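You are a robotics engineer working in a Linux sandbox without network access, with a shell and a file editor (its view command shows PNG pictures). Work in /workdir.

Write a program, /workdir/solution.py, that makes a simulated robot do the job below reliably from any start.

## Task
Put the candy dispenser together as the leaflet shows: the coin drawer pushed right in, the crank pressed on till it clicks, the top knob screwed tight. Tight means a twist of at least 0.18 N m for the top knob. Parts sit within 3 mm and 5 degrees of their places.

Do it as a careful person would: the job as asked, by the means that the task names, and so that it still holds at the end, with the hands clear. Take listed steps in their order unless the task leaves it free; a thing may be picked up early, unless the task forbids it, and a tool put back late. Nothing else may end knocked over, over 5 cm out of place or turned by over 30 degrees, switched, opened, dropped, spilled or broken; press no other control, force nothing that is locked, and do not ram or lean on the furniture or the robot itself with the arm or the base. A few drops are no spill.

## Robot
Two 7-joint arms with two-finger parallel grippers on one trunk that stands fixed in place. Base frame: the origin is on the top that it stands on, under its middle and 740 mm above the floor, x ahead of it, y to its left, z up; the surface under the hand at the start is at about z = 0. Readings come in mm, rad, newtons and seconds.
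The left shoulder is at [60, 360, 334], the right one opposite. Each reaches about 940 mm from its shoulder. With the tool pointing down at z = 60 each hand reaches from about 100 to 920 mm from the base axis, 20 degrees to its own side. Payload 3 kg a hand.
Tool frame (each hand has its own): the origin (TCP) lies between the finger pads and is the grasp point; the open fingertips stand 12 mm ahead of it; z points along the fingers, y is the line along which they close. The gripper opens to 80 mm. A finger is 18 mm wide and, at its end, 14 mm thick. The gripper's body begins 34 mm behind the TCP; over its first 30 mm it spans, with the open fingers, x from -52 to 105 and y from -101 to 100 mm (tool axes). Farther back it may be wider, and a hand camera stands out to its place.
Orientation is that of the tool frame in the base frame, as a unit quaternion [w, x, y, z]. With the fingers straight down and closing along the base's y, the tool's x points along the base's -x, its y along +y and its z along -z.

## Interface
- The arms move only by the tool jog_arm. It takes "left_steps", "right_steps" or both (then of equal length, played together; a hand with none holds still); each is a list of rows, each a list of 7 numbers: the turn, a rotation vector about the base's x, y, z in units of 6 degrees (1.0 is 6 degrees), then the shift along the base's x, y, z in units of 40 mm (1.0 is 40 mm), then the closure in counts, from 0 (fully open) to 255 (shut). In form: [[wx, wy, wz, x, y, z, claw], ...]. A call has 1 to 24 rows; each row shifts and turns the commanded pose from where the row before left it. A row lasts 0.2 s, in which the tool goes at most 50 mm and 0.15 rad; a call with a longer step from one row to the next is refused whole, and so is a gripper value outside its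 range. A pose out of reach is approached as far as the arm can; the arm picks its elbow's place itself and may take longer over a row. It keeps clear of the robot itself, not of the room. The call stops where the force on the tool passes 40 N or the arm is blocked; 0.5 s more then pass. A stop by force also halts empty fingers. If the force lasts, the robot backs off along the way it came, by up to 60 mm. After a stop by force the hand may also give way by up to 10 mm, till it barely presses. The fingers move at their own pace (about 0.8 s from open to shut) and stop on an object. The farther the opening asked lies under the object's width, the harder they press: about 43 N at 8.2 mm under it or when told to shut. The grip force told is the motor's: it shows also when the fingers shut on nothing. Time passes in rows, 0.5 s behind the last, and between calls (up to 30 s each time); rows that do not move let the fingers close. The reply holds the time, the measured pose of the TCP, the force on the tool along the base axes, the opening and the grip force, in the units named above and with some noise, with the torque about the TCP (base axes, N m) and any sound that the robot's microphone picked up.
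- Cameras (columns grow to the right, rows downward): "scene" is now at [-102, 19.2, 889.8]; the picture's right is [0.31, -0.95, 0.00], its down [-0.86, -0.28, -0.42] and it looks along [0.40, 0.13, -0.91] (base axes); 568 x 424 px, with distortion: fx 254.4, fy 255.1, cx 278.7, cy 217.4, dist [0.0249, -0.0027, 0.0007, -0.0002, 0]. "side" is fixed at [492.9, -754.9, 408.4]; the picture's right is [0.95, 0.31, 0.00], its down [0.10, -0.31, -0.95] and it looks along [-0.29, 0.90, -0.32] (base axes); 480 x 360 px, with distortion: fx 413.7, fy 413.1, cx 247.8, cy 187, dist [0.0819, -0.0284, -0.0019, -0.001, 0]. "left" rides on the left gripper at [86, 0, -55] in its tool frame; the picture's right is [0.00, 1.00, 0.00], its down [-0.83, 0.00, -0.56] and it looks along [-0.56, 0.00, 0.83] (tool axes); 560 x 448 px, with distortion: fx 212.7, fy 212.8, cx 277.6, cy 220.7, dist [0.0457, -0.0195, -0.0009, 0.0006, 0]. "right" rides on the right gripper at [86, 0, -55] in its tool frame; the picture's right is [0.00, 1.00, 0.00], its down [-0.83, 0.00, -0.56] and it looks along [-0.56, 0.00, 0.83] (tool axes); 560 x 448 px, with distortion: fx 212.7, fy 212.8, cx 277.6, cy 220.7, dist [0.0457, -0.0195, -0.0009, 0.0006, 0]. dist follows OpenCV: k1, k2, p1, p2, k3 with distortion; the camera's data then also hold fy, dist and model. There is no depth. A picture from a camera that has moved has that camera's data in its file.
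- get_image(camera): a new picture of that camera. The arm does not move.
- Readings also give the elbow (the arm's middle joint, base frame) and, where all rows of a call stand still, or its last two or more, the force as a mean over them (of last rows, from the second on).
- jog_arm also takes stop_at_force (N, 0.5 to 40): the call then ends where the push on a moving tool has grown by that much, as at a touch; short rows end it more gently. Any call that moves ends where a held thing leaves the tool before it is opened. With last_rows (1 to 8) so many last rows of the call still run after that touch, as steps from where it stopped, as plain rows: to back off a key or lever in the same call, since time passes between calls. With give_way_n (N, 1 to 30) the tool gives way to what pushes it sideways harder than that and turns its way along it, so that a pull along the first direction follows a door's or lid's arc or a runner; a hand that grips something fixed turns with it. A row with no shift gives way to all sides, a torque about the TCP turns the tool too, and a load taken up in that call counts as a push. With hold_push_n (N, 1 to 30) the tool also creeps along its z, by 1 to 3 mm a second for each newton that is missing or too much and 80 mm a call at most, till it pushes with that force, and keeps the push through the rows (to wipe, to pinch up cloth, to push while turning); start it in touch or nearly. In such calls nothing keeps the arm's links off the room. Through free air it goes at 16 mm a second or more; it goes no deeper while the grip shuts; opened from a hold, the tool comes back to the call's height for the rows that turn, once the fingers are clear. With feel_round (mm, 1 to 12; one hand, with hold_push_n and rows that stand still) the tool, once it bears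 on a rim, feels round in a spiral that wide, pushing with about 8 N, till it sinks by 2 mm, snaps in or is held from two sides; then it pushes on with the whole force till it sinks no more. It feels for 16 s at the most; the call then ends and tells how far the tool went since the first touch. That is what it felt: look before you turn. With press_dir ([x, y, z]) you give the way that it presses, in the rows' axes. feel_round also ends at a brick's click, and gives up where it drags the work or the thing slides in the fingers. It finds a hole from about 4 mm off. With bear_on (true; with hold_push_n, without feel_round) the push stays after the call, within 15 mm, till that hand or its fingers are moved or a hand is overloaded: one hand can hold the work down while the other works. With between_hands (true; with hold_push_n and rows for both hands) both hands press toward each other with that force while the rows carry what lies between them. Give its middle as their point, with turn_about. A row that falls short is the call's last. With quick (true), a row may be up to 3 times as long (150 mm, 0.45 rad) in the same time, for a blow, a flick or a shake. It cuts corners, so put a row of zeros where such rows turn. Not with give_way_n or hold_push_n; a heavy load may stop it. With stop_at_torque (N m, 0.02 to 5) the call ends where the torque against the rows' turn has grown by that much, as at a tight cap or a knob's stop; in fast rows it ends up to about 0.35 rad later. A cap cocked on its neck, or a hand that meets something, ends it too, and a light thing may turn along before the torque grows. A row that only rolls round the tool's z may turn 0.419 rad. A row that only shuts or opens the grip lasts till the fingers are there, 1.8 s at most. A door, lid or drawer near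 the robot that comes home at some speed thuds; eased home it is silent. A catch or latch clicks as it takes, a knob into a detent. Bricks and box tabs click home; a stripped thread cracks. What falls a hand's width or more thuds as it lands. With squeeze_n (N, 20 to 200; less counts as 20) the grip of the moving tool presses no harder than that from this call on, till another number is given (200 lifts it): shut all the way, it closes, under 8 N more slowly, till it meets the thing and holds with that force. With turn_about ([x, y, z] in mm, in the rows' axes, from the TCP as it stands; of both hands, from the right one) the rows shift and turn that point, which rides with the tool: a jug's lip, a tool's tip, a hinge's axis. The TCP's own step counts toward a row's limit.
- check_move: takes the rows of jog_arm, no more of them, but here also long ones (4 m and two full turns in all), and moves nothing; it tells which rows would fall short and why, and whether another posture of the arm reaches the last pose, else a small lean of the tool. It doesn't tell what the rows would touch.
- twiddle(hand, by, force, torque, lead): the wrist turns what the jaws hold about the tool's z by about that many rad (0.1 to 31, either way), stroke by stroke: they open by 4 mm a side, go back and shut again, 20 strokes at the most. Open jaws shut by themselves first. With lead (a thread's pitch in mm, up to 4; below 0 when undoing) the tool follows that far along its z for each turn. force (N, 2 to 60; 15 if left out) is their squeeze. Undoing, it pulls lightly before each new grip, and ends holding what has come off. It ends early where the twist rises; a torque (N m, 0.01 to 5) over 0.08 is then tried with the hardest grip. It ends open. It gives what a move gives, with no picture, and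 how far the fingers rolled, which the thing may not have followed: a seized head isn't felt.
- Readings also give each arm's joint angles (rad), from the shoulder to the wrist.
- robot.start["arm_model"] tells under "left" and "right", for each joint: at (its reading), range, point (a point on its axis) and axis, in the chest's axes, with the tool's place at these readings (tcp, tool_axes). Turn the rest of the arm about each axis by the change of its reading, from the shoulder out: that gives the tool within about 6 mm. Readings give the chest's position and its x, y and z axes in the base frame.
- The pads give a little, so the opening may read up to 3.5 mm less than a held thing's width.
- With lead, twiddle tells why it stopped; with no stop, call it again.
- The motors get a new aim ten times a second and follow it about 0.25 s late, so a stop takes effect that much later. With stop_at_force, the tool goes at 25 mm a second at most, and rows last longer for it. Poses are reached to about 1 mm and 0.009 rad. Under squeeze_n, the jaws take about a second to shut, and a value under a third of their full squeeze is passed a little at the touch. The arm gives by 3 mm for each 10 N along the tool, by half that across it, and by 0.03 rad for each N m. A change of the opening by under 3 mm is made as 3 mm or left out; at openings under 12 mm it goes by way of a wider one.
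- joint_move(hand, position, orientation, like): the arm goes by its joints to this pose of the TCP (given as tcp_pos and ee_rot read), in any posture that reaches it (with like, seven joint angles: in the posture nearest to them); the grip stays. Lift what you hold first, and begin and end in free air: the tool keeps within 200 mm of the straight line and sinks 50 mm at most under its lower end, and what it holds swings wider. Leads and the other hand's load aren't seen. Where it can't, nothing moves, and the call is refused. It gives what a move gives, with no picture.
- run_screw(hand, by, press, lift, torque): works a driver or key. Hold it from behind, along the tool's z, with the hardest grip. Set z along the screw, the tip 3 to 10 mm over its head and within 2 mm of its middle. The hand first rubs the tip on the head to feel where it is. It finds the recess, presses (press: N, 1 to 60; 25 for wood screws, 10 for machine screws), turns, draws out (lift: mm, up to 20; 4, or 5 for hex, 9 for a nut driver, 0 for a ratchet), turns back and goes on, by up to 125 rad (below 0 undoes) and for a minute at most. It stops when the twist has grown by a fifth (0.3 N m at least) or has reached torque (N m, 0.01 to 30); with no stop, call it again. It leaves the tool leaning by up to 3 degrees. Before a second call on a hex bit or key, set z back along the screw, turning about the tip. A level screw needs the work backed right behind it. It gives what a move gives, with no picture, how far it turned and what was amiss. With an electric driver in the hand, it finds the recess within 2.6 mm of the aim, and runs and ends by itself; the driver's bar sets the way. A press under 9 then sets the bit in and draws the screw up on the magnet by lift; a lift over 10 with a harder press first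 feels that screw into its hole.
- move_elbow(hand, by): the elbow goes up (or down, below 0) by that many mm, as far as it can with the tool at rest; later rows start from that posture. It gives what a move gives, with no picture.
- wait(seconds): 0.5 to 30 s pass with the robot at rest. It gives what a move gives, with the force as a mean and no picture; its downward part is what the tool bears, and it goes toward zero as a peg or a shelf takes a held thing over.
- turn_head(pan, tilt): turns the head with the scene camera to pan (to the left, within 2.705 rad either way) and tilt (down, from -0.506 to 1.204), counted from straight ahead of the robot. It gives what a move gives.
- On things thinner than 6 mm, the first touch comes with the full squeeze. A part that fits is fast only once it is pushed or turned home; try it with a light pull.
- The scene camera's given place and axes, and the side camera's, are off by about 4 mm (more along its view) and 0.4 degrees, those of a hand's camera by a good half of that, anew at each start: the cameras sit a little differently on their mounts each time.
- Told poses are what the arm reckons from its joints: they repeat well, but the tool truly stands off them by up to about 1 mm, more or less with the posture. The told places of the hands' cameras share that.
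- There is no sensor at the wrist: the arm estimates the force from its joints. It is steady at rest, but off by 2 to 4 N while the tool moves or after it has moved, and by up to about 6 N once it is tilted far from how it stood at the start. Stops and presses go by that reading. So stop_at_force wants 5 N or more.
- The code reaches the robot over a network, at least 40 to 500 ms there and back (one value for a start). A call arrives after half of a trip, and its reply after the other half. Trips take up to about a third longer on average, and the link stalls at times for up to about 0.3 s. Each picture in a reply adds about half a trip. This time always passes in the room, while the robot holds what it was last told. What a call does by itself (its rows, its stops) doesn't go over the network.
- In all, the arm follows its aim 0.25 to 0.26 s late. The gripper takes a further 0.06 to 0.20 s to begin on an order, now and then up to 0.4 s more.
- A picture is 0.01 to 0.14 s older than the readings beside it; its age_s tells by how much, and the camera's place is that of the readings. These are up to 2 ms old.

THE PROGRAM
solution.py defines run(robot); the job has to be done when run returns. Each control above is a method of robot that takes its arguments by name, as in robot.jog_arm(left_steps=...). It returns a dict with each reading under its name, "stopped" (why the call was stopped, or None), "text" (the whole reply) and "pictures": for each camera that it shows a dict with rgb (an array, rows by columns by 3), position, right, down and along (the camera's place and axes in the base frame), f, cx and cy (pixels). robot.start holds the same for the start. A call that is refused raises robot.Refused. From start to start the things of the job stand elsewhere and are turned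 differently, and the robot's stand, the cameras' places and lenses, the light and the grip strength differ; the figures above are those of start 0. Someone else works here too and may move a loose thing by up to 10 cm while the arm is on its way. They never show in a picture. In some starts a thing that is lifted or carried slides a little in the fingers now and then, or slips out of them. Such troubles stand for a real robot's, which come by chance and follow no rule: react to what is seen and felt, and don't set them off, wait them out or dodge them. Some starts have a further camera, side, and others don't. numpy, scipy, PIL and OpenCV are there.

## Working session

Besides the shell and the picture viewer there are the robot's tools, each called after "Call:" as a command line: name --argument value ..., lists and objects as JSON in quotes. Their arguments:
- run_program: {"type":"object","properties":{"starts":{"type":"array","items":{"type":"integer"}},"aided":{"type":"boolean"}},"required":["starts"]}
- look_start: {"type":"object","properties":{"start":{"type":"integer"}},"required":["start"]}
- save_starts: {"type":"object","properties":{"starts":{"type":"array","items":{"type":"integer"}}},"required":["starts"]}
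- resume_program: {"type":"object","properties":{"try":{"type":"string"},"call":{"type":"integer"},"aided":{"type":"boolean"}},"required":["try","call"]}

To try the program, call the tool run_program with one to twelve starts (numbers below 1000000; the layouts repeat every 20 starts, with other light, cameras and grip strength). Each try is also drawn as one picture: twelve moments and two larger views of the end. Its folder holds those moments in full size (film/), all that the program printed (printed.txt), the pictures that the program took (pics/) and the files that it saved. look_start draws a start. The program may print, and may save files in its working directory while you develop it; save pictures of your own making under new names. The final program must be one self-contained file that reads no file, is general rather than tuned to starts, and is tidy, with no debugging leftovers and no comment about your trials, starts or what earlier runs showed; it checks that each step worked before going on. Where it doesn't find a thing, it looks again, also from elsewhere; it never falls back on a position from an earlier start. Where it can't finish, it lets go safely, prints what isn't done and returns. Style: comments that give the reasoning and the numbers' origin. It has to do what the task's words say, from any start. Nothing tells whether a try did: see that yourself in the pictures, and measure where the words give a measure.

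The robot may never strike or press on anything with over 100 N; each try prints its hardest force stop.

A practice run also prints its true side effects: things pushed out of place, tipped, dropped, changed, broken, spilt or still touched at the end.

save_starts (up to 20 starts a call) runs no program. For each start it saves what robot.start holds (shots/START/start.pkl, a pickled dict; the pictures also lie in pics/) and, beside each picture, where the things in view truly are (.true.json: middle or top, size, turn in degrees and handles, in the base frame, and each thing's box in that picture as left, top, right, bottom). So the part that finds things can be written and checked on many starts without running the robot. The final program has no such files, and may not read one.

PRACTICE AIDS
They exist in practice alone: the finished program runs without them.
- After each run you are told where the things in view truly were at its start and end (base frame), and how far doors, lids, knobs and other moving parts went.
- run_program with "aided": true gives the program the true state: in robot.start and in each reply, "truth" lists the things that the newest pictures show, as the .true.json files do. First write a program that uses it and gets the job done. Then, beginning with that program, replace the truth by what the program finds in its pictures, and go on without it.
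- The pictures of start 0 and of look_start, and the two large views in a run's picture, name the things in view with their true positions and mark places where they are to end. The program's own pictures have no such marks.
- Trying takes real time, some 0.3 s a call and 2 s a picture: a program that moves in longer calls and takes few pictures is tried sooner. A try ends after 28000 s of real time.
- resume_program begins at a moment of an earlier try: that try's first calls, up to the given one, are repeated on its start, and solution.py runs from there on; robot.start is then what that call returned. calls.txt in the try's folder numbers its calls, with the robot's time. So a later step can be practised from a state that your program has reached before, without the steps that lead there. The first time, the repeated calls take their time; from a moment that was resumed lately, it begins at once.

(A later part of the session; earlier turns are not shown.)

View /tmp/z.png

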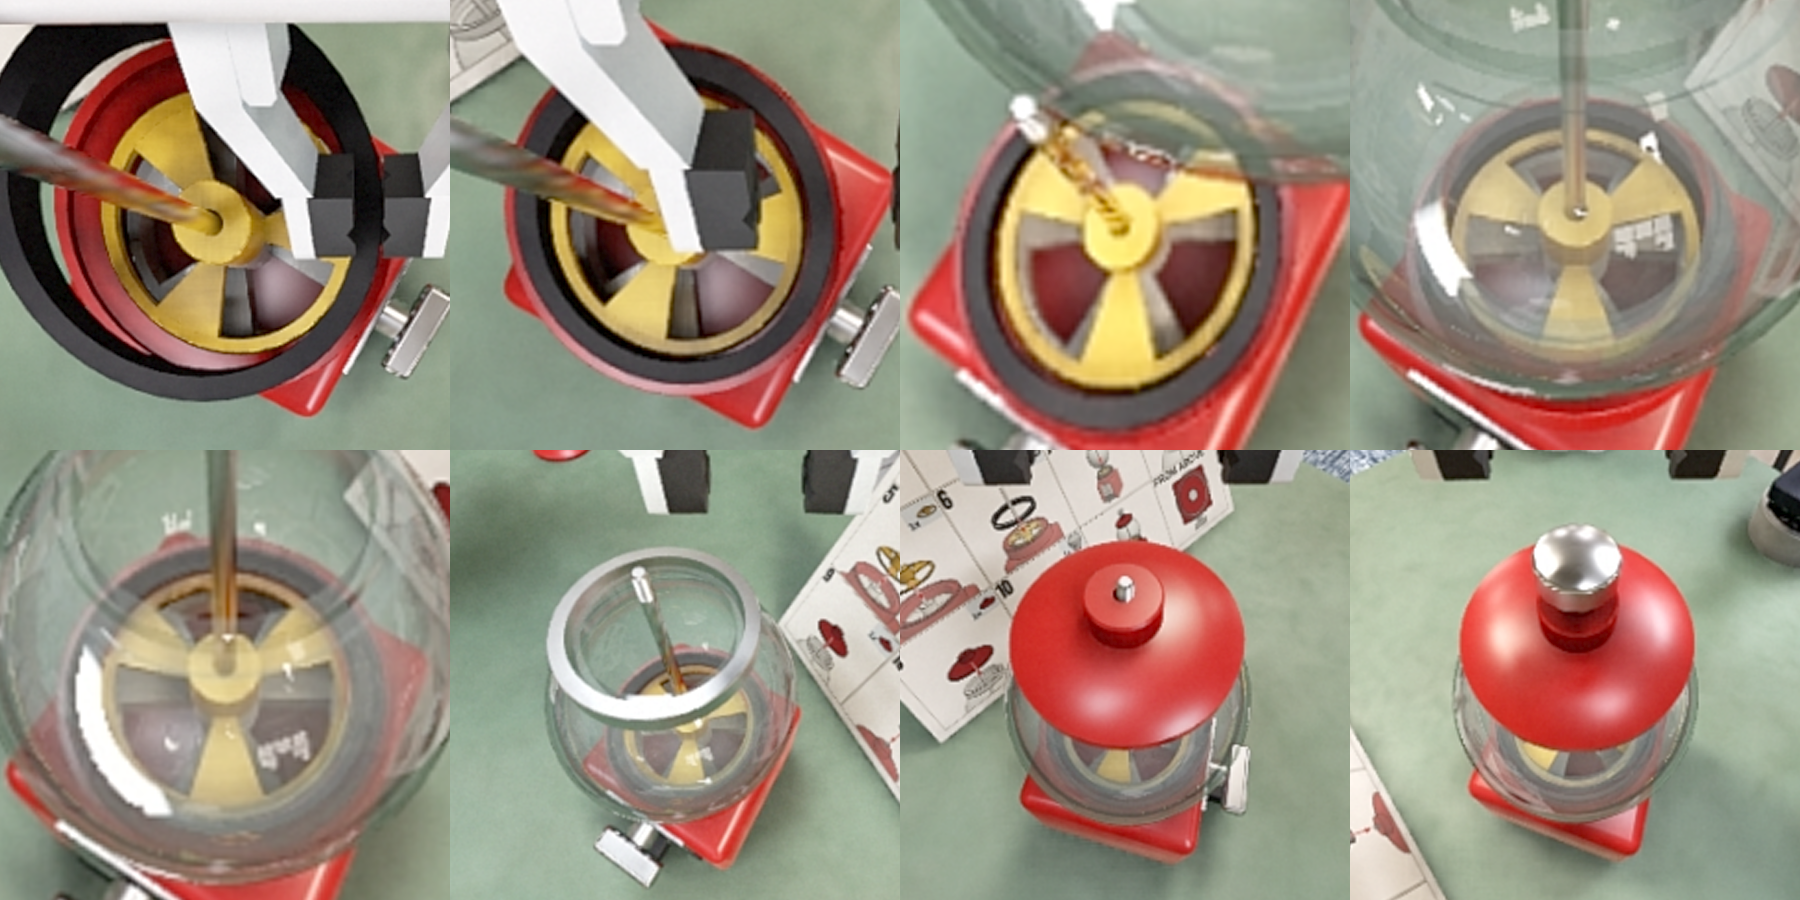

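```bash
cd /workdir && for d in runs/07[1-9]_* runs/08* runs/09*; do [ -f $d/log.txt ] || continue; if grep -q "seat gasket" $d/log.txt; then echo "== $d"; grep -E "seat gasket|seated (globe|ring|dome)" $d/log.txt | cut -c1-120; fi; done | head -190
```

```text
== runs/071_start158
 492/  2 v3 seat gasket [ 0.9  1.  -0. ] 0.44 | true-est [ 1.2 -1.5  2.3]
 516/  2 v6 seated globe [-0.3 -0.6 -1.2] [0.3 0.1 0. ] 0.44 385 | true-est [ 1.  -1.2  0. ]
== runs/072_start157
 639/  2 v3 seat gasket [ 1.  -1.1  0. ] 0.34 | true-est [-0.1  0.1  2.3]
 664/  2 v6 seated globe [ 0.6 -0.1 -0.5] [ 0.3  0.4 -0. ] 0.39 392 | true-est [-1.5 -0.9  0. ]
== runs/073_start148
 613/  2 v3 seat gasket [-0.9  0.3 -0. ] 0.43 | true-est [ 0.5 -0.3  2.3]
 633/  2 v6 seated globe [-2.  -0.2 -0.5] [0.2 1.1 0. ] 0.47 392 | true-est [-1.   1.2  0. ]
== runs/075_start157
 638/  1 v3 seat gasket [ 0.4 -1.7 -0. ] 0.26 | true-est [ 0.8 -1.8  2.3]
 691/  2 v6 seated globe [-0.3 -1.1 -0. ] [ 0.5  1.1 -0. ] 0.35 392 | true-est [-1.7  0.9  0. ]
== runs/080_start158
 531/ 12 v12 seat gasket [-0.5 -1.6 -0. ] 0.43 | true-est [-0.2  0.9  2.3]
== runs/081_start148
 632/ 10 v12 seat gasket [-1.5 -3.3  0. ] 0.33 | true-est [2.5 2.  0.3]
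 770/ 24 v25 seat gasket [0.7 0.4 0. ] 0.55 | true-est [ 1.4 -0.4  0.3]
== runs/082_start158
 563/  9 v11 seat gasket [ 0.5  1.  -0.1] 0.43 | true-est [ 1.5 -1.2  0.4]
 586/  9 v12 seated globe [ 0.4 -0.  -1.2] [0.6 0.2 0. ] 0.41 383 | true-est [ 1.9 -0.9  0. ]
== runs/084_start168
 562/149 v48 seat gasket [ 0.7 -1.2 -0. ] 0.49 | true-est [0.3 0.3 0.3]
 594/152 v53 seat gasket [ 1.  -0.5 -0. ] 0.35 | true-est [0.4 0.6 0.3]
 616/152 v54 seated globe [-3.5 -1.2 -0.3] [0.1 1.1 0. ] 0.34 392 | true-est [ 0.2  3.5 -0. ]
 658/156 v60 seated ring [ 0.3 -0.7 -0.4] [-0.2  0.8 -0. ] 0.84 157 | true-est [ 0.6  0.2 -0. ]
 723/159 v67 seated dome [-0.1 -1.  -1.1] [-0.2 -0.5  0. ] 0.77 140 | true-est [-0.2 -0.1  0. ]
== runs/084_start178
 531/120 v46 seat gasket [ 0.7 -0.1  0. ] 0.48 | true-est [-0.2  0.4  2.3]
 976/271 v81 seat gasket [-0.6  0.2  0. ] 0.47 | true-est [-0.1 -1.3  0.3]
 994/271 v82 seated globe [-0.4 -1.  -0.9] [-0.6  0.3  0. ] 0.37 392 | true-est [ 0.  -1.6 -0. ]
1041/274 v88 seated ring [-0.4 -0.8 -0.6] [0.  0.1 0. ] 0.94 157 | true-est [-0.2 -1.4 -0. ]
1199/293 v102 seated dome [ 0.7 -0.2 -1.3] [-0.8 -1.3  0. ] 0.75 140 | true-est [ 1.1  0.2 -0. ]
== runs/084_start182
 560/111 v49 seat gasket [ 0.7 -0.1  0.1] 0.52 | true-est [ 0.5 -1.5  0.2]
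 670/128 v61 seat gasket [0.  0.6 0. ] 0.47 | true-est [ 1.4 -2.7  0.3]
 687/128 v62 seated globe [-0.1 -0.2 -0.9] [-0.3 -0.   0. ] 0.40 386 | true-est [ 1.1 -1.1  0. ]
 794/139 v75 seated ring [ 0.3 -0.5 -0.1] [-1.2 -0.   0. ] 0.85 157 | true-est [-1.1  0.5  0. ]
 840/142 v80 seated dome [-0.2 -0.  -1.3] [ 0.2  0.8 -0. ] 0.76 140 | true-est [1.3 0.3 0. ]
== runs/084_start184
 572/117 v45 seat gasket [-0.3 -0.8  0.1] 0.51 | true-est [0.7 0.3 0.2]
== runs/084_start185
 727/207 v58 seat gasket [-0.4 -0.4  0. ] 0.50 | true-est [ 0.2 -0.2  0.3]
 757/209 v63 seat gasket [-0.2  0.2 -0.1] 0.49 | true-est [ 0.6 -0.9  0.4]
 778/210 v64 seated globe [-1.5 -0.3 -1. ] [-0.  -0.1 -0. ] 0.41 392 | true-est [0.8 1.  0. ]
 812/213 v70 seated ring [-0.2 -0.6 -0.9] [-0.1 -0.1  0. ] 0.76 157 | true-est [-0.3 -0.7  0. ]
 854/215 v75 seated dome [-0.4  0.  -0.9] [-0.  -0.2  0. ] 0.87 140 | true-est [ 0.1 -0.2  0. ]
== runs/090_start198
 504/124 v43 seat gasket [ 0.9  0.1 -0. ] 0.51 | true-est [-0.1  0.3  0.3]
 546/127 v48 seat gasket [0.2 0.6 0. ] 0.51 | true-est [ 0.9 -0.8  0.3]
 565/128 v49 seated globe [ 0.6 -0.1 -0.6] [-0.1  0.1  0. ] 0.48 392 | true-est [0.  0.6 0. ]
 607/130 v55 seated ring [ 0.8  0.5 -0.4] [-0.   0.1 -0. ] 0.84 157 | true-est [0.2 0.5 0. ]
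 652/134 v60 seated dome [-0.2 -0.5 -1.4] [ 1.5 -0.3  0. ] 0.78 140 | true-est [ 0.5 -0.1  0. ]
== runs/090_start199
1600/504 v115 seat gasket [-0.8 -0.2 -0.1] 0.62 | true-est [ 0.5 -0.9  0.4]
1642/507 v120 seat gasket [-0.6  0.9 -0.1] 0.55 | true-est [ 0.1 -1.4  0.4]
1666/507 v121 seated globe [ 0.2 -0.7 -0. ] [ 0.8 -0.2 -0. ] 0.49 392 | true-est [-0.9 -1.1  0. ]
1709/511 v127 seated ring [-1.1 -1.8  0. ] [ 0.8  0.3 -0. ] 0.64 157 | true-est [-1.7 -0.6  0. ]
1807/529 v134 seated dome [-0.2  0.1 -0.8] [-0.1  0.1  0. ] 0.91 140 | true-est [ 0.1 -0.3  0. ]
== runs/090_start200
 604/128 v52 seat gasket [0.1 0.4 0. ] 0.45 | true-est [-0.3 -0.6  0.3]
 641/131 v57 seat gasket [ 0.4  0.5 -0. ] 0.54 | true-est [-1.5 -0.7  0.3]
 659/131 v58 seated globe [-0.  -0.4 -0.7] [-0.1 -0.  -0. ] 0.44 387 | true-est [-1.3  0.1  0. ]
 707/135 v64 seated ring [-1.1  0.  -0.6] [-0.3 -0.2  0. ] 0.95 157 | true-est [0.4 1.1 0. ]
 756/138 v69 seated dome [-0.1 -0.3 -0.6] [ 0.1 -0.2  0. ] 0.83 140 | true-est [ 0.6 -0.2  0. ]
== runs/090_start202
 592/107 v47 seat gasket [ 0.6 -0.1 -0. ] 0.53 | true-est [-0.1 -1.2  0.3]
 626/110 v52 seat gasket [ 0.2  0.3 -0.1] 0.46 | true-est [ 0.8 -1.8  0.4]
 648/110 v53 seated globe [-0.   3.6 -2.4] [2. 0. 0.] 0.31 392 | true-est [-0.3  0.3  0. ]
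 696/114 v59 seated ring [ 0.1 -1.2 -0.3] [-0.7  0.1  0. ] 0.85 157 | true-est [-1.   1.4  0. ]
 749/117 v64 seated dome [ 0.6 -0.7 -1.7] [ 0.2  0.5 -0. ] 0.79 140 | true-est [0.2 0.6 0. ]
== runs/090_start203
 565/105 v46 seat gasket [-0.1 -1.5  0. ] 0.44 | true-est [0.2 0.3 0.3]
 604/108 v51 seat gasket [-0.9  0.5 -0. ] 0.38 | true-est [-0.3 -0.5  0.3]
 629/108 v52 seated globe [-1.5 -0.6 -0.3] [-0.3  0.2  0. ] 0.42 392 | true-est [-0.9  1.9  0. ]
 688/111 v58 seated ring [ 0.4  0.1 -0.3] [ 0.2 -0.1  0. ] 0.92 157 | true-est [ 0.4 -0.5  0. ]
1105/157 v94 seated dome [ 0.3 -0.1 -1.2] [ 0.5  1.2 -0. ] 0.77 140 | true-est [-0.3  0.5  0. ]
== runs/090_start204
 612/108 v47 seat gasket [ 0.  -1.9 -0.1] 0.51 | true-est [0.3 0.5 0.4]
 662/112 v52 seat gasket [-0.1 -1.4 -0.1] 0.47 | true-est [-0.3  0.5  0.4]
 683/112 v53 seated globe [ 1.1  0.4 -0.7] [0.8 0.2 0. ] 0.58 392 | true-est [1.1 0.2 0. ]
 882/141 v68 seated ring [ 0.6 -1.1 -0.1] [-0.4 -0.   0. ] 0.72 157 | true-est [ 1.1 -1.1  0. ]
 956/146 v75 seated dome [ 0.3  0.6 -0.6] [-0.6  0.1 -0. ] 0.84 140 | true-est [0.6 0.9 0. ]
== runs/090_start205
 698/176 v54 seat gasket [-0.8  0.3 -0.1] 0.56 | true-est [0.3 0.2 0.4]
 732/179 v59 seat gasket [-0.1  0.8 -0. ] 0.51 | true-est [-0.  -0.6  0.3]
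 756/179 v60 seated globe [ 0.6 -1.1 -1.1] [-1.8 -0.8  0. ] 0.37 392 | true-est [-0.6  0.3  0. ]
 798/182 v66 seated ring [-0.2  0.6 -1.2] [-0.4 -0.5  0. ] 0.81 157 | true-est [-0.4  1.1  0. ]
 841/185 v71 seated dome [ 0.   0.5 -1.3] [-0.6 -0.4  0. ] 0.78 140 | true-est [-0.4 -0.   0. ]
== runs/090_start206
 568/107 v45 seat gasket [-0.5  0.4  0. ] 0.61 | true-est [-0.6 -0.1  2.3]
 612/111 v50 seat gasket [-0.1 -0.4 -0. ] 0.44 | true-est [0.2 1.1 2.3]
 634/112 v51 seated globe [-0.3  2.2 -1.3] [ 1.  -0.2  0. ] 0.44 392 | true-est [2.1 0.2 0. ]
 683/115 v57 seated ring [0.5 1.1 0.3] [-0.5 -0.5 -0. ] 0.69 157 | true-est [0.5 1.1 0. ]
 730/118 v62 seated dome [ 0.3  0.8 -1.6] [-0.8  1.5 -0. ] 0.77 140 | true-est [ 1.1 -0.2  0. ]
== runs/090_start208
 996/286 v74 seat gasket [-0.6 -1.   0. ] 0.52 | true-est [-0.  -0.5  2.3]
1034/288 v79 seat gasket [-0.3 -0.7  0. ] 0.56 | true-est [-0.7  0.1  2.3]
1056/289 v80 seated globe [-0.4 -0.1 -0.4] [0.  0.5 0. ] 0.52 392 | true-est [-0.6  0.2  0. ]
1200/300 v93 seated ring [-0.1  0.9 -0.2] [ 0.5 -0.  -0. ] 0.77 157 | true-est [ 1.1 -0.2  0. ]
1247/303 v98 seated dome [-0.1  0.9 -1.1] [ 1.3 -0.   0. ] 0.78 140 | true-est [0.9 0.6 0. ]
== runs/090_start213
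 654/137 v49 seat gasket [ 0.  -0.9  0. ] 0.43 | true-est [ 1.3 -0.4  0.3]
 691/140 v54 seat gasket [-0.8 -0.4  0. ] 0.54 | true-est [3.3 0.4 0.3]
 723/140 v55 seated globe [ 0.2  2.  -0.6] [ 0.3 -0.7  0. ] 0.44 392 | true-est [ 3.9  2.3 -0. ]
 769/144 v61 seated ring [-0.7  0.1 -0.6] [0.2 0.2 0. ] 0.91 157 | true-est [-0.9  0.8 -0. ]
 831/147 v66 seated dome [-0.3  0.2 -1.3] [ 1. -1. -0.] 0.75 140 | true-est [ 2.3  1.3 -0. ]
== runs/097_start199
1001/330 v68 seat gasket [ 0.1 -0.8 -0. ] 0.49 | true-est [0.1 0.9 0.3]
== runs/097_start205
 571/186 v45 seat gasket [-0.7  0.6  0. ] 0.59 | true-est [ 0.1 -1.1  2.3]
 609/190 v50 seat gasket [-0.4  0.3  0. ] 0.50 | true-est [ 0.1 -0.8  2.3]
 629/190 v51 seated globe [ 0.3 -0.1 -0.7] [-0.  -0.1  0. ] 0.43 389 | true-est [-0.3 -0.5  0. ]
 672/195 v57 seated ring [-0.2  0.2 -0.8] [-0.3 -0.3 -0. ] 0.83 157 | true-est [-0.2  0.2  0. ]
 714/197 v62 seated dome [-0.2  0.6 -1.2] [-0.6 -0.1 -0. ] 0.78 140 | true-est [-1.1  0.8  0. ]
== runs/097_start207
1261/522 v87 seat gasket [-0.6  0.8 -0. ] 0.51 | true-est [ 1.6 -1.5  0.3]
1308/527 v92 seat gasket [-0.5  0.7  0. ] 0.50 | true-est [ 0.3 -0.7  0.3]
1326/527 v93 seated globe [-0.2  1.3 -2.8] [1.1 0.3 0. ] 0.34 392 | true-est [0.4 1.7 0. ]
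1372/533 v99 seated ring [ 1.8 -0.  -0. ] [ 0.  -0.1  0. ] 0.95 157 | true-est [-0.1  2.2  0. ]
1428/538 v106 seated dome [ 0.7 -0.5 -0.8] [ 0.6  0.3 -0. ] 0.90 140 | true-est [-0.3  1.3  0. ]
== runs/097_start214
 560/168 v46 seat gasket [ 1.3  0.1 -0. ] 0.48 | true-est [-1.  -0.7  0.3]
 595/172 v51 seat gasket [-0.3 -0.6 -0. ] 0.30 | true-est [0.2 1.2 0.3]
 621/172 v52 seated globe [-1.6 -0.7  0. ] [-0.2  0.1  0. ] 0.34 392 | true-est [-0.7  2.3  0. ]
 669/176 v58 seated ring [-0.7  0.2 -0.6] [-0.1 -0.1  0. ] 0.77 157 | true-est [-0.8  0.6  0. ]
 718/181 v63 seated dome [ 0.5  0.5 -0.8] [-0.7  1.  -0. ] 0.71 140 | true-est [0.1 0.5 0. ]
== runs/097_start215
 748/238 v57 seat gasket [-0.1  1.2  0.1] 0.55 | true-est [ 0.9 -0.3  0.2]
 787/243 v62 seat gasket [ 0.2  0.9 -0. ] 0.56 | true-est [ 0.2 -1.7  0.3]
 806/243 v63 seated globe [ 0.6 -0.3 -0.1] [-0.5 -0.   0. ] 0.41 392 | true-est [ 0.3 -1.4  0. ]
 853/248 v69 seated ring [ 0.1 -1.3 -0.9] [ 0.6 -0.5 -0. ] 0.79 157 | true-est [ 0.3 -1.   0. ]
 901/252 v74 seated dome [-0.1 -0.1 -1.6] [0.6 0.4 0. ] 0.73 140 | true-est [-0.1 -1.1  0. ]
== runs/097_start216
 636/160 v48 seat gasket [ 0.   0.8 -0.1] 0.56 | true-est [-0.5 -0.2  0.4]
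 675/163 v53 seat gasket [ 0.2  0.1 -0. ] 0.48 | true-est [-1.5  0.3  0.3]
 698/164 v54 seated globe [ 1.1  1.1 -0.9] [0.6 0.4 0. ] 0.45 392 | true-est [0.9 1.3 0. ]
 754/169 v60 seated ring [-0.1  0.8 -1.1] [-0.2 -0.9 -0. ] 0.59 157 | true-est [0.4 0.9 0. ]
 811/172 v65 seated dome [ 0.1  0.1 -0.7] [-0.1  0.6  0. ] 0.78 140 | true-est [0.1 0.3 0. ]
== runs/097_start217
 754/253 v53 seat gasket [ 0.5 -0.5  0.1] 0.41 | true-est [-1.1  1.   0.2]
 795/256 v58 seat gasket [ 0.7 -1.2  0. ] 0.32 | true-est [-0.7  2.   0.3]
 839/256 v59 seated globe [-0.9 -1.3  0.4] [0.9 1.1 0. ] 0.33 392 | true-est [-1.1  3.6  0. ]
 887/261 v65 seated ring [ 0.9 -2.4  0.5] [-0.3  0.4 -0. ] 0.78 157 | true-est [-0.8  3.   0. ]
1009/283 v75 seated dome [-0.5 -0.5 -0.2] [ 0.5 -0.3 -0. ] 0.74 140 | true-est [0.3 1.2 0. ]
== runs/097_start218
 474/148 v43 seat gasket [-0.   1.3 -0. ] 0.54 | true-est [0.7 0.3 0.3]
 634/191 v59 seat gasket [ 0.   1.  -0.1] 0.44 | true-est [ 1.  -0.9  0.4]
 658/191 v60 seated globe [ 0.8 -0.3 -1. ] [ 0.3 -0.1  0. ] 0.37 385 | true-est [ 1.8 -0.2 -0. ]
 699/196 v66 seated ring [ 0.2 -0.  -0.7] [0.5 0.6 0. ] 0.85 157 | true-est [ 0.7 -0.3 -0. ]
 750/200 v71 seated dome [ 0.3 -0.4 -1.4] [ 1.6 -0.4  0. ] 0.78 140 | true-est [ 0.6  0.6 -0. ]
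== runs/097_start219
 866/319 v73 seat gasket [-0.4 -1.2 -0.1] 0.60 | true-est [0.3 0.  0.4]
 909/324 v78 seat gasket [-0.6 -1.  -0. ] 0.44 | true-est [0.6 0.9 0.3]
 927/324 v79 seated globe [-0.1  1.1 -0.4] [ 0.9 -0.1  0. ] 0.45 392 | true-est [0.7 1.7 0. ]
1054/337 v92 seated ring [-0.1  0.6 -0.9] [-0.4  0.2 -0. ] 0.91 157 | true-est [0.8 0.1 0. ]
1157/364 v99 seated dome [ 0.1 -0.5 -1. ] [ 1.3 -0.9  0. ] 0.75 140 | true-est [-0.3 -0.   0. ]
== runs/097_start220
 674/237 v54 seat gasket [-0.6 -0.8  0. ] 0.64 | true-est [ 0.6 -0.6  2.3]
 713/241 v59 seat gasket [-0.2 -0.6  0.1] 0.47 | true-est [-0.2  0.5  2.2]
 734/241 v60 seated globe [ 0.2 -1.5 -0.3] [-0.4 -0.6  0. ] 0.41 388 | true-est [0.3 0.7 1. ]
 781/246 v66 seated ring [-1.  -1.   1.2] [ 0.7 -2.4  0. ] 0.96 157 | true-est [0.8 1.8 1. ]
 826/250 v71 seated dome [-0.2  0.8  0.7] [ 0.9 -2.4  0. ] 0.84 140 | true-est [ 1.4 -0.2  2. ]
== runs/097_start221
 614/134 v46 seat gasket [-0.2  0.8 -0. ] 0.50 | true-est [ 1.6 -0.5  0.3]
 652/138 v51 seat gasket [-0.   0.5  0. ] 0.49 | true-est [ 1.7 -1.6  0.3]
 671/138 v52 seated globe [-1.1 -0.1 -1.3] [-0.5 -0.1 -0. ] 0.47 392 | true-est [-0.4 -1.4  0. ]
 724/142 v58 seated ring [-1.7 -0.3 -1.7] [-0.2  0.1  0. ] 1.00 157 | true-est [-0.1 -2.1  0. ]
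 785/148 v63 seated dome [-0.3  0.5 -2.3] [-1.4 -0.5  0. ] 0.77 140 | true-est [ 0.2 -0.1  0. ]
== runs/097_start222
 523/156 v43 seat gasket [-0.1 -0.8 -0.1] 0.63 | true-est [0.5 0.3 0.4]
 565/160 v48 seat gasket [-0.5 -0.2 -0.1] 0.44 | true-est [0.4 1.1 0.4]
 588/160 v49 seated globe [-1.2  0.5 -0.7] [ 0.1 -0.1  0. ] 0.45 392 | true-est [0.1 1.5 0. ]
 639/164 v55 seated ring [ 0.7  0.3 -0.3] [ 0.2  0.5 -0. ] 0.80 157 | true-est [0.1 0.4 0. ]
 697/168 v60 seated dome [-0.1 -0.1 -1.2] [ 1.1 -0.9  0. ] 0.76 140 | true-est [0.3 0.1 0. ]
```

```bash
cd /workdir && cat src/20_edges.py; sed -n 1,110p src/25_shapes.py
```

```text
# ---------------------------------------------------------------------------
# Measuring in pictures: a model's edges are laid on the picture and pulled onto it
# ---------------------------------------------------------------------------

# How red, green and blue change from the inner side of an edge to its outer side.
DARK = (0.33, 0.34, 0.33)      # a dark thing on lighter ground
LIGHT = (-0.33, -0.34, -0.33)
BLACK = (-0.5, 1.3, -0.5)      # black plastic on the green table, and not its own glossy rims
RED = (-0.5, 0.5, 0.0)
YELLOW = (-0.4, -0.1, 0.5)
METAL = (-0.9, 0.8, -0.2)      # a face that mirrors the room, beside the green of the table
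GREY = (-1.7, 2.1, -0.55)      # the same by hue alone, where highlights would mislead
ANY = (0.0, 0.0, 0.0)          # a change of any kind


class Edges:
    """Sample points on a thing's edges, in its own frame.

    `out` points from the inner side across the edge. `faces` holds the normals
    of the two faces that meet there. An outline edge counts only where just one
    of them is turned to the camera, a crease wherever one is.
    """

    FIELDS = ("point", "along", "out", "colour", "faces", "crease")

    def __init__(self, point, along, out, colour, faces, crease):
        count = len(point)
        self.point = np.asarray(point, float)
        self.along, self.out, self.colour = (
            np.broadcast_to(np.asarray(item, float), (count, 3)) for item in (along, out, colour))
        self.faces = np.broadcast_to(np.asarray(faces, float), (count, 2, 3))
        self.crease = np.broadcast_to(crease, (count,))

    def __add__(self, other):
        return Edges(*(np.concatenate([getattr(self, name), getattr(other, name)]) for name in self.FIELDS))

    def only(self, keep):
        return Edges(*(getattr(self, name)[keep] for name in self.FIELDS))

    def placed(self, frame):
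        rotation = frame[:3, :3].T
        return Edges(carry(frame, self.point), self.along @ rotation, self.out @ rotation,
                     self.colour, self.faces @ rotation, self.crease)

    def facing(self, eye):
        """Those that show from `eye`; outline edges get the `out` that leaves the thing."""
        lit = np.einsum("nfk,nk->nf", self.faces, eye - self.point) > 0
        outline = lit[:, 0] != lit[:, 1]
        out = np.where(self.crease[:, None], self.out, self.faces.sum(1))
        edges = Edges(self.point, self.along, out, self.colour, self.faces, self.crease)
        return edges.only(np.where(self.crease, lit.any(1), outline))


def join(parts):
    parts = list(parts)
    return sum(parts[1:], parts[0])


def line(start, end, face, out, colour, crease=True, step=2.0):
    """A straight edge of the face with normal `face`, whose neighbour has the normal `out`."""
    start, end = np.asarray(start, float), np.asarray(end, float)
    count = max(2, round(np.linalg.norm(end - start) / step))
    share = (np.arange(count)[:, None] + 0.5) / count
    faces = (face, face) if crease else (face, out)
    return Edges(start + share * (end - start), unit(end - start), out, colour, faces, crease)


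def circle(radius, z, colour, crease=True, inner=False, top=True, span=(0.0, 2 * math.pi), step=3.0):
    """The rim of a level face round the z axis; `inner` if the face lies outside it."""
    count = max(round((span[1] - span[0]) * radius / step), round((span[1] - span[0]) * 2.5), 2)
    angle = span[0] + (span[1] - span[0]) * (np.arange(count) + 0.5) / count
    radial = np.stack([np.cos(angle), np.sin(angle), 0 * angle], 1)
    out = -radial if inner else radial
    face = np.broadcast_to(UP if top else -UP, out.shape)
    return Edges(radius * radial + z * UP, np.cross(UP, radial), out, colour,
                 np.stack([face, face if crease else out], 1), crease)


def rim(radius, z, colour, top=True, step=1.5):
    """The edge between a cylinder's side and its end, which shows wherever either of them does."""
    edges = circle(radius, z, colour, crease=False, top=top, step=step)
    return Edges(edges.point, edges.along, edges.out, colour, edges.faces, True)


def box_outline(low, high, colour, trim=1.0):
    """The twelve edges of a box, as outline edges, without their last `trim` mm."""
    axes, bounds, parts = np.eye(3), np.array([low, high], float), []
    for k in range(3):
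        i, j = (k + 1) % 3, (k + 2) % 3
        for a in (0, 1):
            for b in (0, 1):
                foot = axes[i] * bounds[a, i] + axes[j] * bounds[b, j]
                parts.append(line(foot + axes[k] * (low[k] + trim), foot + axes[k] * (high[k] - trim),
                                  axes[i] * (2 * a - 1), axes[j] * (2 * b - 1), colour, crease=False))
    return join(parts)


def swell(edges, eye, radius):
    """The outline that shows once these outline edges are rounded with that radius."""
    normal = unit(np.cross(edges.along, eye - edges.point))
    normal *= np.where((normal * edges.out).sum(1) < 0, -1.0, 1.0)[:, None]
    return Edges(edges.point + radius * normal, edges.along, normal, edges.colour, edges.faces, edges.crease)


def rounded_box(low, high, radius, eye, colour):
    core = box_outline(np.array(low) + radius, np.array(high) - radius, colour, trim=0.0)
    return swell(core.facing(eye), eye, radius)


def shaft(start, end, radius, eye, colour, step=2.0):
    """The two sides of a cylinder."""
    across = unit(np.cross(np.subtract(end, start), eye - start))
    return join(swell(line(start, end, across, side * across, colour, step=step), eye, radius) for side in (-1, 1))


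def ball(centre, radius, eye, colour, count=90):
    """The outline of a sphere."""
    way = unit(eye - centre)
    near = min(radius / np.linalg.norm(eye - centre), 0.99)
    first = unit(np.cross(way, np.eye(3)[np.argmin(np.abs(way))]))
    angle = np.linspace(0.0, 2 * math.pi, count, endpoint=False)[:, None]
    out = np.cos(angle) * first + np.sin(angle) * np.cross(way, first)
    return Edges(centre + radius * (near * way + math.sqrt(1 - near ** 2) * out), np.cross(way, out), out,
                 colour, (way, way), True)


def sheen(core, radius, span, eye, up):
    """Where chrome, rounded about the edges `core`, turns from mirroring the room to mirroring the table.

    Its true outline cannot be seen: that mirrors the very green that lies behind it.
    """
    angle = np.linspace(0.0, span, 25)[None, :, None]
    normal = np.cos(angle) * core.faces[:, :1] + np.sin(angle) * core.faces[:, 1:]
    sight = unit(eye - core.point)
    seen = np.maximum((normal * sight[:, None]).sum(2), 0.0)
    rise = 2 * seen * (normal @ up) - (sight @ up)[:, None] + 0.08   # of the mirrored ray, over the table's edge
    row, k = np.nonzero((rise[:, :-1] > 0) != (rise[:, 1:] > 0))
    onward = normal[row, k + 1] - normal[row, k]
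    border = unit(normal[row, k] + onward * (rise[row, k] / (rise[row, k] - rise[row, k + 1]))[:, None])
    return Edges(core.point[row] + radius * border, core.along[row], unit(onward) * np.sign(rise[row, k])[:, None],
                 GREY, np.stack([border, border], 1), True)


def panel(corners, face, colour, step=2.0):
    """The border of a convex flat patch, without the last millimetre at its corners."""
    corners, parts = np.array(corners, float), []
    for start, end in zip(corners, np.roll(corners, -1, 0)):
        along = unit(end - start)
        out = np.cross(along, face)
        out *= np.sign(out @ (start - corners.mean(0)))
        parts.append(line(start + along, end - along, face, out, colour, step=step))
    return join(parts)


def behind_box(points, eye, low, high):
    """Which of the points a box hides from `eye`."""
    way = eye - points
    way = np.where(np.abs(way) < 1e-9, 1e-9, way)
    first, second = (np.asarray(low) - points) / way, (np.asarray(high) - points) / way
    enter, leave = np.minimum(first, second).max(1), np.maximum(first, second).min(1)
    return (enter < leave) & (leave > 0.01) & (enter < 1)


def behind_drum(points, eye, radius, bottom, top):
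    """Which of the points an upright cylinder round the z axis hides from `eye`."""
    way = eye - points
    rise = np.where(np.abs(way[:, 2]) < 1e-9, 1e-9, way[:, 2])
    ends = np.stack([(bottom - points[:, 2]) / rise, (top - points[:, 2]) / rise])
    enter, leave = np.maximum(ends.min(0), 0.01), np.minimum(ends.max(0), 1.0)
    nearest = -(points[:, :2] * way[:, :2]).sum(1) / np.maximum((way[:, :2] ** 2).sum(1), 1e-9)
    share = np.clip(nearest, enter, leave)
    return (enter < leave) & (np.linalg.norm(points[:, :2] + share[:, None] * way[:, :2], axis=1) < radius)


def behind_balls(points, eye, balls):
    """Which of the points any of the balls (rows of x, y, z, radius) hides from `eye`."""
    way, to_ball = points - eye, balls[:, :3] - eye
    along, square = way @ to_ball.T, (way ** 2).sum(1)[:, None]
    share = np.clip(along / square, 0.0, 1.0)
    return (share * (share * square - 2 * along) + (to_ball ** 2).sum(1) < balls[:, 3] ** 2).any(1)


class View:
    """A picture with its lens and the pose of its camera (x right, y down, z ahead)."""

    def __init__(self, picture, camera, tool=None, gap=None):
        self.rgb = picture["rgb"]
        self.smooth = cv2.GaussianBlur(self.rgb.astype(np.float32), (0, 0), 0.6)
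        self.focal = np.array([picture["f"], picture.get("fy", picture["f"])])
        self.centre = np.array([picture["cx"], picture["cy"]])
        self.dist = np.array(picture.get("dist", [0.0] * 5), float)
        self.camera, self.tool, self.gap = camera, tool, gap
        self.blocked = []   # further things in the way: functions of (points, eye)

    @property
    def eye(self):
        return self.camera[:3, 3]

    def pixels(self, points):
        """Where the points show; far outside the picture for those beside or behind the camera."""
        local = (np.asarray(points, float) - self.eye) @ self.camera[:3, :3]
        depth = np.maximum(local[..., 2], 1e-3)
        x, y = local[..., 0] / depth, local[..., 1] / depth
        square = np.minimum(x * x + y * y, 3.2)   # the lens's polynomial holds only to the corners
        k1, k2, p1, p2, k3 = self.dist
        gain = 1 + square * (k1 + square * (k2 + square * k3))
        flat = np.stack([x * gain + 2 * p1 * x * y + p2 * (square + 2 * x * x),
                         y * gain + p1 * (square + 2 * y * y) + 2 * p2 * x * y], -1)
        return np.clip(flat * self.focal + self.centre, -2e4, 2e4)

    def inside(self, pixels, border=3):
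        height, width = self.rgb.shape[:2]
        return ((pixels >= border) & (pixels < [width - border, height - border])).all(-1)

    def sample(self, pixels, image=None):
        grid = np.asarray(pixels, np.float32)
        return cv2.remap(self.smooth if image is None else image, grid[..., 0], grid[..., 1],
                         cv2.INTER_LINEAR, borderMode=cv2.BORDER_REPLICATE)

    def hidden(self, points, margin=1.0):
        """Which of the points lie behind the camera's own hand or another known thing."""
        result = np.zeros(len(points), bool)
        if self.tool is not None:
            to_tool = inverse(self.tool)
            local, eye = carry(to_tool, points), carry(to_tool, self.eye)
            for low, high in hand_boxes(self.gap):
                result |= behind_box(local, eye, low - margin, high + margin)
        for blocks in self.blocked:
            result |= blocks(points, self.eye)
        return result

    def past(self, balls):
        """The same view, with these balls in the way as well."""
        view = copy.copy(self)
        view.blocked = self.blocked + [lambda points, eye: behind_balls(points, eye, balls)]
        return view

    def normals(self, edges):
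        """The pixels of the edge points, and the unit vectors across the edges there, outwards."""
        pixels = self.pixels(edges.point)
        along = unit(self.pixels(edges.point + 0.1 * edges.along) - pixels)
        across = np.stack([along[:, 1], -along[:, 0]], 1)
        outward = ((self.pixels(edges.point + 0.1 * edges.out) - pixels) * across).sum(1)
        return pixels, across * np.where(outward < 0, -1.0, 1.0)[:, None]

    def find_edges(self, pixels, across, colour, reach):
        """For each point, how many pixels off the edge lies (within `reach`), and its contrast."""
        steps = np.arange(-reach - 1.0, reach + 1.01, 0.5)
        along = across[:, ::-1] * [1.0, -1.0]
        grid = pixels[:, None] + steps[None, :, None] * across[:, None]
        profile = sum(self.sample(grid + side * along[:, None]) for side in (-1.0, 0.0, 1.0)) / 3
        slope = profile[:, 2:] - profile[:, :-2]
        strength = np.where(colour.any(1)[:, None], np.einsum("nsk,nk->ns", slope, colour),
                            np.linalg.norm(slope, axis=2) / math.sqrt(3))
        middle = strength[:, 1:-1]
        peak = (middle >= strength[:, :-2]) & (middle >= strength[:, 2:])
        # Of two edges of like contrast, the nearer one is taken.
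        best = np.argmax(np.where(peak, middle, 0.0) * (1 - 0.5 * (steps[2:-2] / reach) ** 2), 1)
        rows = np.arange(len(pixels))
        before, top, after = (strength[rows, best + k] for k in range(3))
        vertex = 0.25 * (before - after) / np.minimum(before - 2 * top + after, -1e-6)
        return steps[best + 2] + np.clip(vertex, -0.5, 0.5), np.where(peak[rows, best], np.maximum(top, 0), 0.0)


class Fit:
    """A fitted pose. `support` is the share of the edge points in view that lie on an edge."""

    def __init__(self, frame, support, count):
        self.frame, self.support, self.count = frame, support, count


def fit(views, shape, guess, spread, reach=(6, 4, 2.5, 1.5, 1.5), faint=6.0):
    """The pose near `guess` at which the edges of `shape` lie best on those in the views.

    shape(eye, up) gives the edges that show from a point, both in the thing's own frame.
    `spread` is how far the guess may be off: three shifts and three turns along its
    own axes, 0 for what is known. `reach` is the width of the search in each round,
    in pixels, and `faint` the contrast below which an edge counts for less.
    """
    spread = np.maximum(np.asarray(spread, float), 1e-6)
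    change, support, count = np.zeros(6), 0.0, 0
    for width in reach:
        frame = nudged(guess, change)
        slopes, offsets, trust = [], [], []
        for view in views:
            local = shape(carry(inverse(frame), view.eye), frame[2, :3])
            edges = local.placed(frame)
            keep = view.inside(view.pixels(edges.point)) & ~view.hidden(edges.point)
            if not keep.any():
                continue
            local, edges = local.only(keep), edges.only(keep)
            pixels, across = view.normals(edges)
            offset, contrast = view.find_edges(pixels, across, edges.colour, width)
            moves = [view.pixels(carry(nudged(guess, change + 1e-3 * step), local.point)) - pixels
                     for step in np.eye(6)]
            slopes.append(np.stack([(move * across).sum(1) / 1e-3 for move in moves], 1))
            offsets.append(offset)
            trust.append(np.minimum(contrast / faint, 1.0) ** 2)
        if not slopes:
            return Fit(frame, 0.0, 0)
        slopes, offsets, trust = np.concatenate(slopes), np.concatenate(offsets), np.concatenate(trust)
        step = np.zeros(6)
        for scale in np.geomspace(width, max(width / 5, 0.35), 6):
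            # Neighbouring points share their errors, so each counts as good to a pixel only.
            weight = trust / (1 + ((offsets - slopes @ step) / scale) ** 2) ** 2
            step = np.linalg.solve((slopes.T * weight) @ slopes + np.diag(spread ** -2.0),
                                   (slopes.T * weight) @ offsets - change / spread ** 2)
        change += step
        support = float(np.mean(trust * (np.abs(offsets - slopes @ step) < 0.8)))
        count = len(offsets)
    return Fit(nudged(guess, change), support, count)


def best_fit(views, shape, guess, spread, apart_by=3.0, **options):
    """The best of several fits that begin round the guess: a small thing's edges are easily mistaken."""
    starts = [np.zeros(3)] + [apart_by * level(k * 60 * DEG) for k in range(6)]
    return max((fit(views, shape, shifted(guess, start), spread, **options) for start in starts),
               key=lambda found: found.support)


# ---------------------------------------------------------------------------
# The hand's own shape, and where its camera truly sits
# ---------------------------------------------------------------------------

# The hand camera in the tool frame, as the robot tells it on average.
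MOUNT = pose([85.6, 0.0, -54.6], np.array([[0.0, -0.8273, -0.5618], [1.0, 0.0, 0.0], [0.0, -0.5618, 0.8273]]))


def hand_boxes(gap):
    """The body and the fingers as they show to the hand's camera: boxes in the tool frame."""
    boxes = [(np.array([-21.0, -102.0, -100.0]), np.array([21.0, 102.0, -34.0]))]
    for inner, outer, back, front in ((0.0, 15.0, -6.0, 10.5), (8.0, 21.0, -14.0, -6.0), (12.0, 27.0, -34.0, -14.0)):
        for side in (-1, 1):
            near, far = sorted((side * (gap / 2 + inner), side * (gap / 2 + outer)))
            boxes.append((np.array([-9.0, near, back]), np.array([9.0, far, front])))
    return boxes


def finger_edges(gap):
    """The edges of both fingers that face the camera, as measured in pictures of the hand."""
    parts = []
    for side in (-1, 1):
        def edge(start, end, out, colour, step):
            start, end = ((x, side * (gap / 2 + y), z) for x, y, z in (start, end))
            return line(start, end, (1.0, 0.0, 0.0), unit([out[0], side * out[1], out[2]]), colour, step=step)

        parts += [
            edge((8.8, 9.5, -3.9), (8.8, 9.5, 8.6), (0, 1, 0), DARK, 0.5),       # black pad against white finger
            edge((8.8, 14.6, -3.9), (8.8, 14.6, 8.6), (0, 1, 0), ANY, 1.0),      # the finger's outer side
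            edge((8.8, 2.0, 10.03), (8.8, 8.0, 10.03), (0, 0, 1), DARK, 0.5),    # the pad's end
            edge((8.8, 10.5, 10.14), (8.8, 13.5, 10.14), (0, 0, 1), ANY, 0.5),   # the finger's end
            edge((7.5, 8.49, -5.03), (-7.5, 8.49, -5.03), (0, 1, -1), DARK, 0.7),   # the pad's back
            edge((9.0, 16.9, -6.94), (10.3, 24.84, -20.89), (0, 1, 1), ANY, 1.0),   # the slant above it
            edge((10.5, 25.42, -23.44), (10.5, 25.42, -29.44), (0, 1, 0), ANY, 1.0),
        ]
    return join(parts)


def true_mount(picture, gap):
    """The camera's pose in the tool frame, from where the open fingers show in its picture.

    The told mount is off by a few mm, which is more than the parts' play.
    """
    view, edges = View(picture, MOUNT), finger_edges(gap)
    fits = [fit([view], lambda eye, up: edges, pose([0.0, y, z]), [2, 2, 2, 0.004, 0.004, 0.004], faint=15.0)
            for y in (-2.5, 0.0, 2.5) for z in (-2.5, 0.0, 2.5)]
    best = max(fits, key=lambda found: found.support)
    return Fit(inverse(best.frame) @ MOUNT, best.support, best.count)


# ---------------------------------------------------------------------------
# The parts, as measured in close pictures
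# ---------------------------------------------------------------------------

# The base's frame stands on the table under the rod, with x to its front. A round part's
# stands in the middle of its underside, the drawer's at the foot of the back of its front
# plate and the crank's in the mouth of its hub; in the last two, x points to the handle.

AHEAD, ASIDE = np.eye(3)[:2]
BODY = np.array([[-55.8, -56.0, 3.2], [56.0, 56.0, 99.6]])
ROD_TOP = 268.0
DRAWER_BOXES = (((-54.2, -29.0, 0.0), (0.0, 29.0, 18.0), 1.2),     # tray: corners and the edges' radius
                ((0.0, -33.9, 0.0), (3.0, 33.9, 22.0), 0.8),       # front plate
                ((1.0, -7.5, 0.4), (26.6, 7.5, 18.1), 1.9))        # handle
GLOBE_MIDDLE, GLOBE_RADIUS = 47.2 * UP, 61.1
CRANK_BAR = np.array([[14.5, -23.0, -6.4], [28.0, 23.0, 6.4]])
DISCS = {"wheel": (9.2, 27.5 * DEG), "guard": (2.4, 41.5 * DEG)}   # thickness, and half the span of a window
KNOB_DRUMS = ((13.2, 11.1, 21.6), (8.7, 0.0, 11.1))                # head and stem: radius, bottom and top
ON_END = pose(rotation=turn([0.0, math.pi / 2, 0.0]))              # lays a shape's z along x
UPSIDE_DOWN = pose(rotation=turn([math.pi, 0.0, 0.0]))


def opposite(colour):
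    return tuple(-np.array(colour))


def beyond(edges, eye):
    """Points far behind the ground just outside the edges: an outline shows only where these do."""
    return edges.point + 1.5 * unit(edges.out) + 400.0 * unit(edges.point - eye)


def front_panel(x, half, bottom, top, colour):
    return panel([(x, -half, bottom), (x, half, bottom), (x, half, top), (x, -half, top)], AHEAD, colour)


def front_edges(eye, up):
    """The base's chrome plate with its coin slot, and the sides of the drawer's slot."""
    sides = [line((56.0, side * 30.0, 9.0), (56.0, side * 30.0, 26.0), AHEAD, side * ASIDE, DARK) for side in (-1, 1)]
    return join([front_panel(57.7, 30.0, 33.7, 94.1, opposite(RED)), front_panel(57.7, 13.0, 87.1, 90.0, DARK),
                 *sides]).facing(eye)


def rod_edges(eye, up, bottom=232.0):
    return shaft(bottom * UP, 265.0 * UP, 2.8, eye, ANY, step=1.5)


def square_edges(eye, up):
    """What is the same on all four sides of the base: its body, its collar and the rod."""
    body = rounded_box(*BODY, 7.4, eye, RED)
    collar = circle(52.9, 124.8, RED, crease=False).facing(eye) + shaft(103 * UP, 123 * UP, 52.9, eye, RED)
    return join([body.only(~behind_drum(beyond(body, eye), eye, 53.0, 100.0, 125.0)),
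                 collar.only(~behind_box(beyond(collar, eye), eye, *BODY)),
                 circle(40.1, 121.8, LIGHT, inner=True).facing(eye),
                 shaft(140 * UP, 265 * UP, 2.8, eye, ANY, step=5.0)])


def base_edges(eye, up):
    return square_edges(eye, up) + front_edges(eye, up)


def drawer_edges(eye, up):
    """It is black, so only its outline shows."""
    parts = []
    for box in DRAWER_BOXES:
        edges = rounded_box(*box, eye, BLACK)
        ground = beyond(edges, eye)
        covered = [behind_box(ground, eye, *other[:2]) for other in DRAWER_BOXES if other is not box]
        parts.append(edges.only(~np.any(covered, 0)))
    return join(parts)


def crank_edges(eye, up):
    bar = sheen(box_outline(CRANK_BAR[0] + 3.2, CRANK_BAR[1] - 3.2, GREY, trim=0.0), 3.2, math.pi / 2, eye, up)
    bar = bar.only((np.abs(bar.point[:, 1]) > 10.0) | (bar.point[:, 0] > 17.5))
    hub = sheen(line(2 * AHEAD, 12.5 * AHEAD, -UP, ASIDE, GREY, crease=False, step=1.5), 9.0, 2 * math.pi, eye, up)
    mouth = circle(9.0, 0.0, GREY, step=1.5).placed(ON_END)
    sight = unit(eye - mouth.point)
    bright = 2 * np.maximum((mouth.out * sight).sum(1), 0.0) * (mouth.out @ up) > sight @ up + 0.05
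    hub += Edges(mouth.point, mouth.along, -AHEAD, GREY, mouth.faces, True).only(bright)
    return bar + hub.only(~behind_box(hub.point, eye, CRANK_BAR[0] + 0.5, CRANK_BAR[1] - 0.5))


def spoked_edges(eye, colour, thickness, half_window, height):
    """A disc with three windows, the first of them along x, and a hub with a bore."""
    parts = [circle(39.5, thickness, colour, crease=False), circle(39.5, 0.0, colour, crease=False, top=False)]
    top = eye[2] > 0.0
    face, z = (UP, thickness) if top else (-UP, 0.0)
    for middle in np.arange(3) * 120 * DEG:
        span = (middle - half_window + 0.05, middle + half_window - 0.05)
        parts.append(circle(34.8, z, colour, inner=True, top=top, span=span, step=2.0))
        for side in (-1, 1):
            spoke = level(middle + side * half_window)
            parts.append(line(13.0 * spoke + z * UP, 33.8 * spoke + z * UP, face, side * np.cross(spoke, UP), colour))
    disc = join(parts).facing(eye)
    hub = circle(10.9, height, LIGHT) + circle(3.2, height * top, LIGHT, inner=True, top=top)
    return disc.only(~behind_drum(disc.point, eye, 12.0, 0.0, height)) + hub.facing(eye)


def wheel_edges(eye, up):
    return spoked_edges(eye, LIGHT, *DISCS["wheel"], 21.8)


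def guard_edges(eye, up):
    return spoked_edges(eye, YELLOW, *DISCS["guard"], 17.9)


def gasket_edges(eye, up):
    return join(circle(radius, z, DARK, crease=False, inner=radius < 45, top=z > 0)
```

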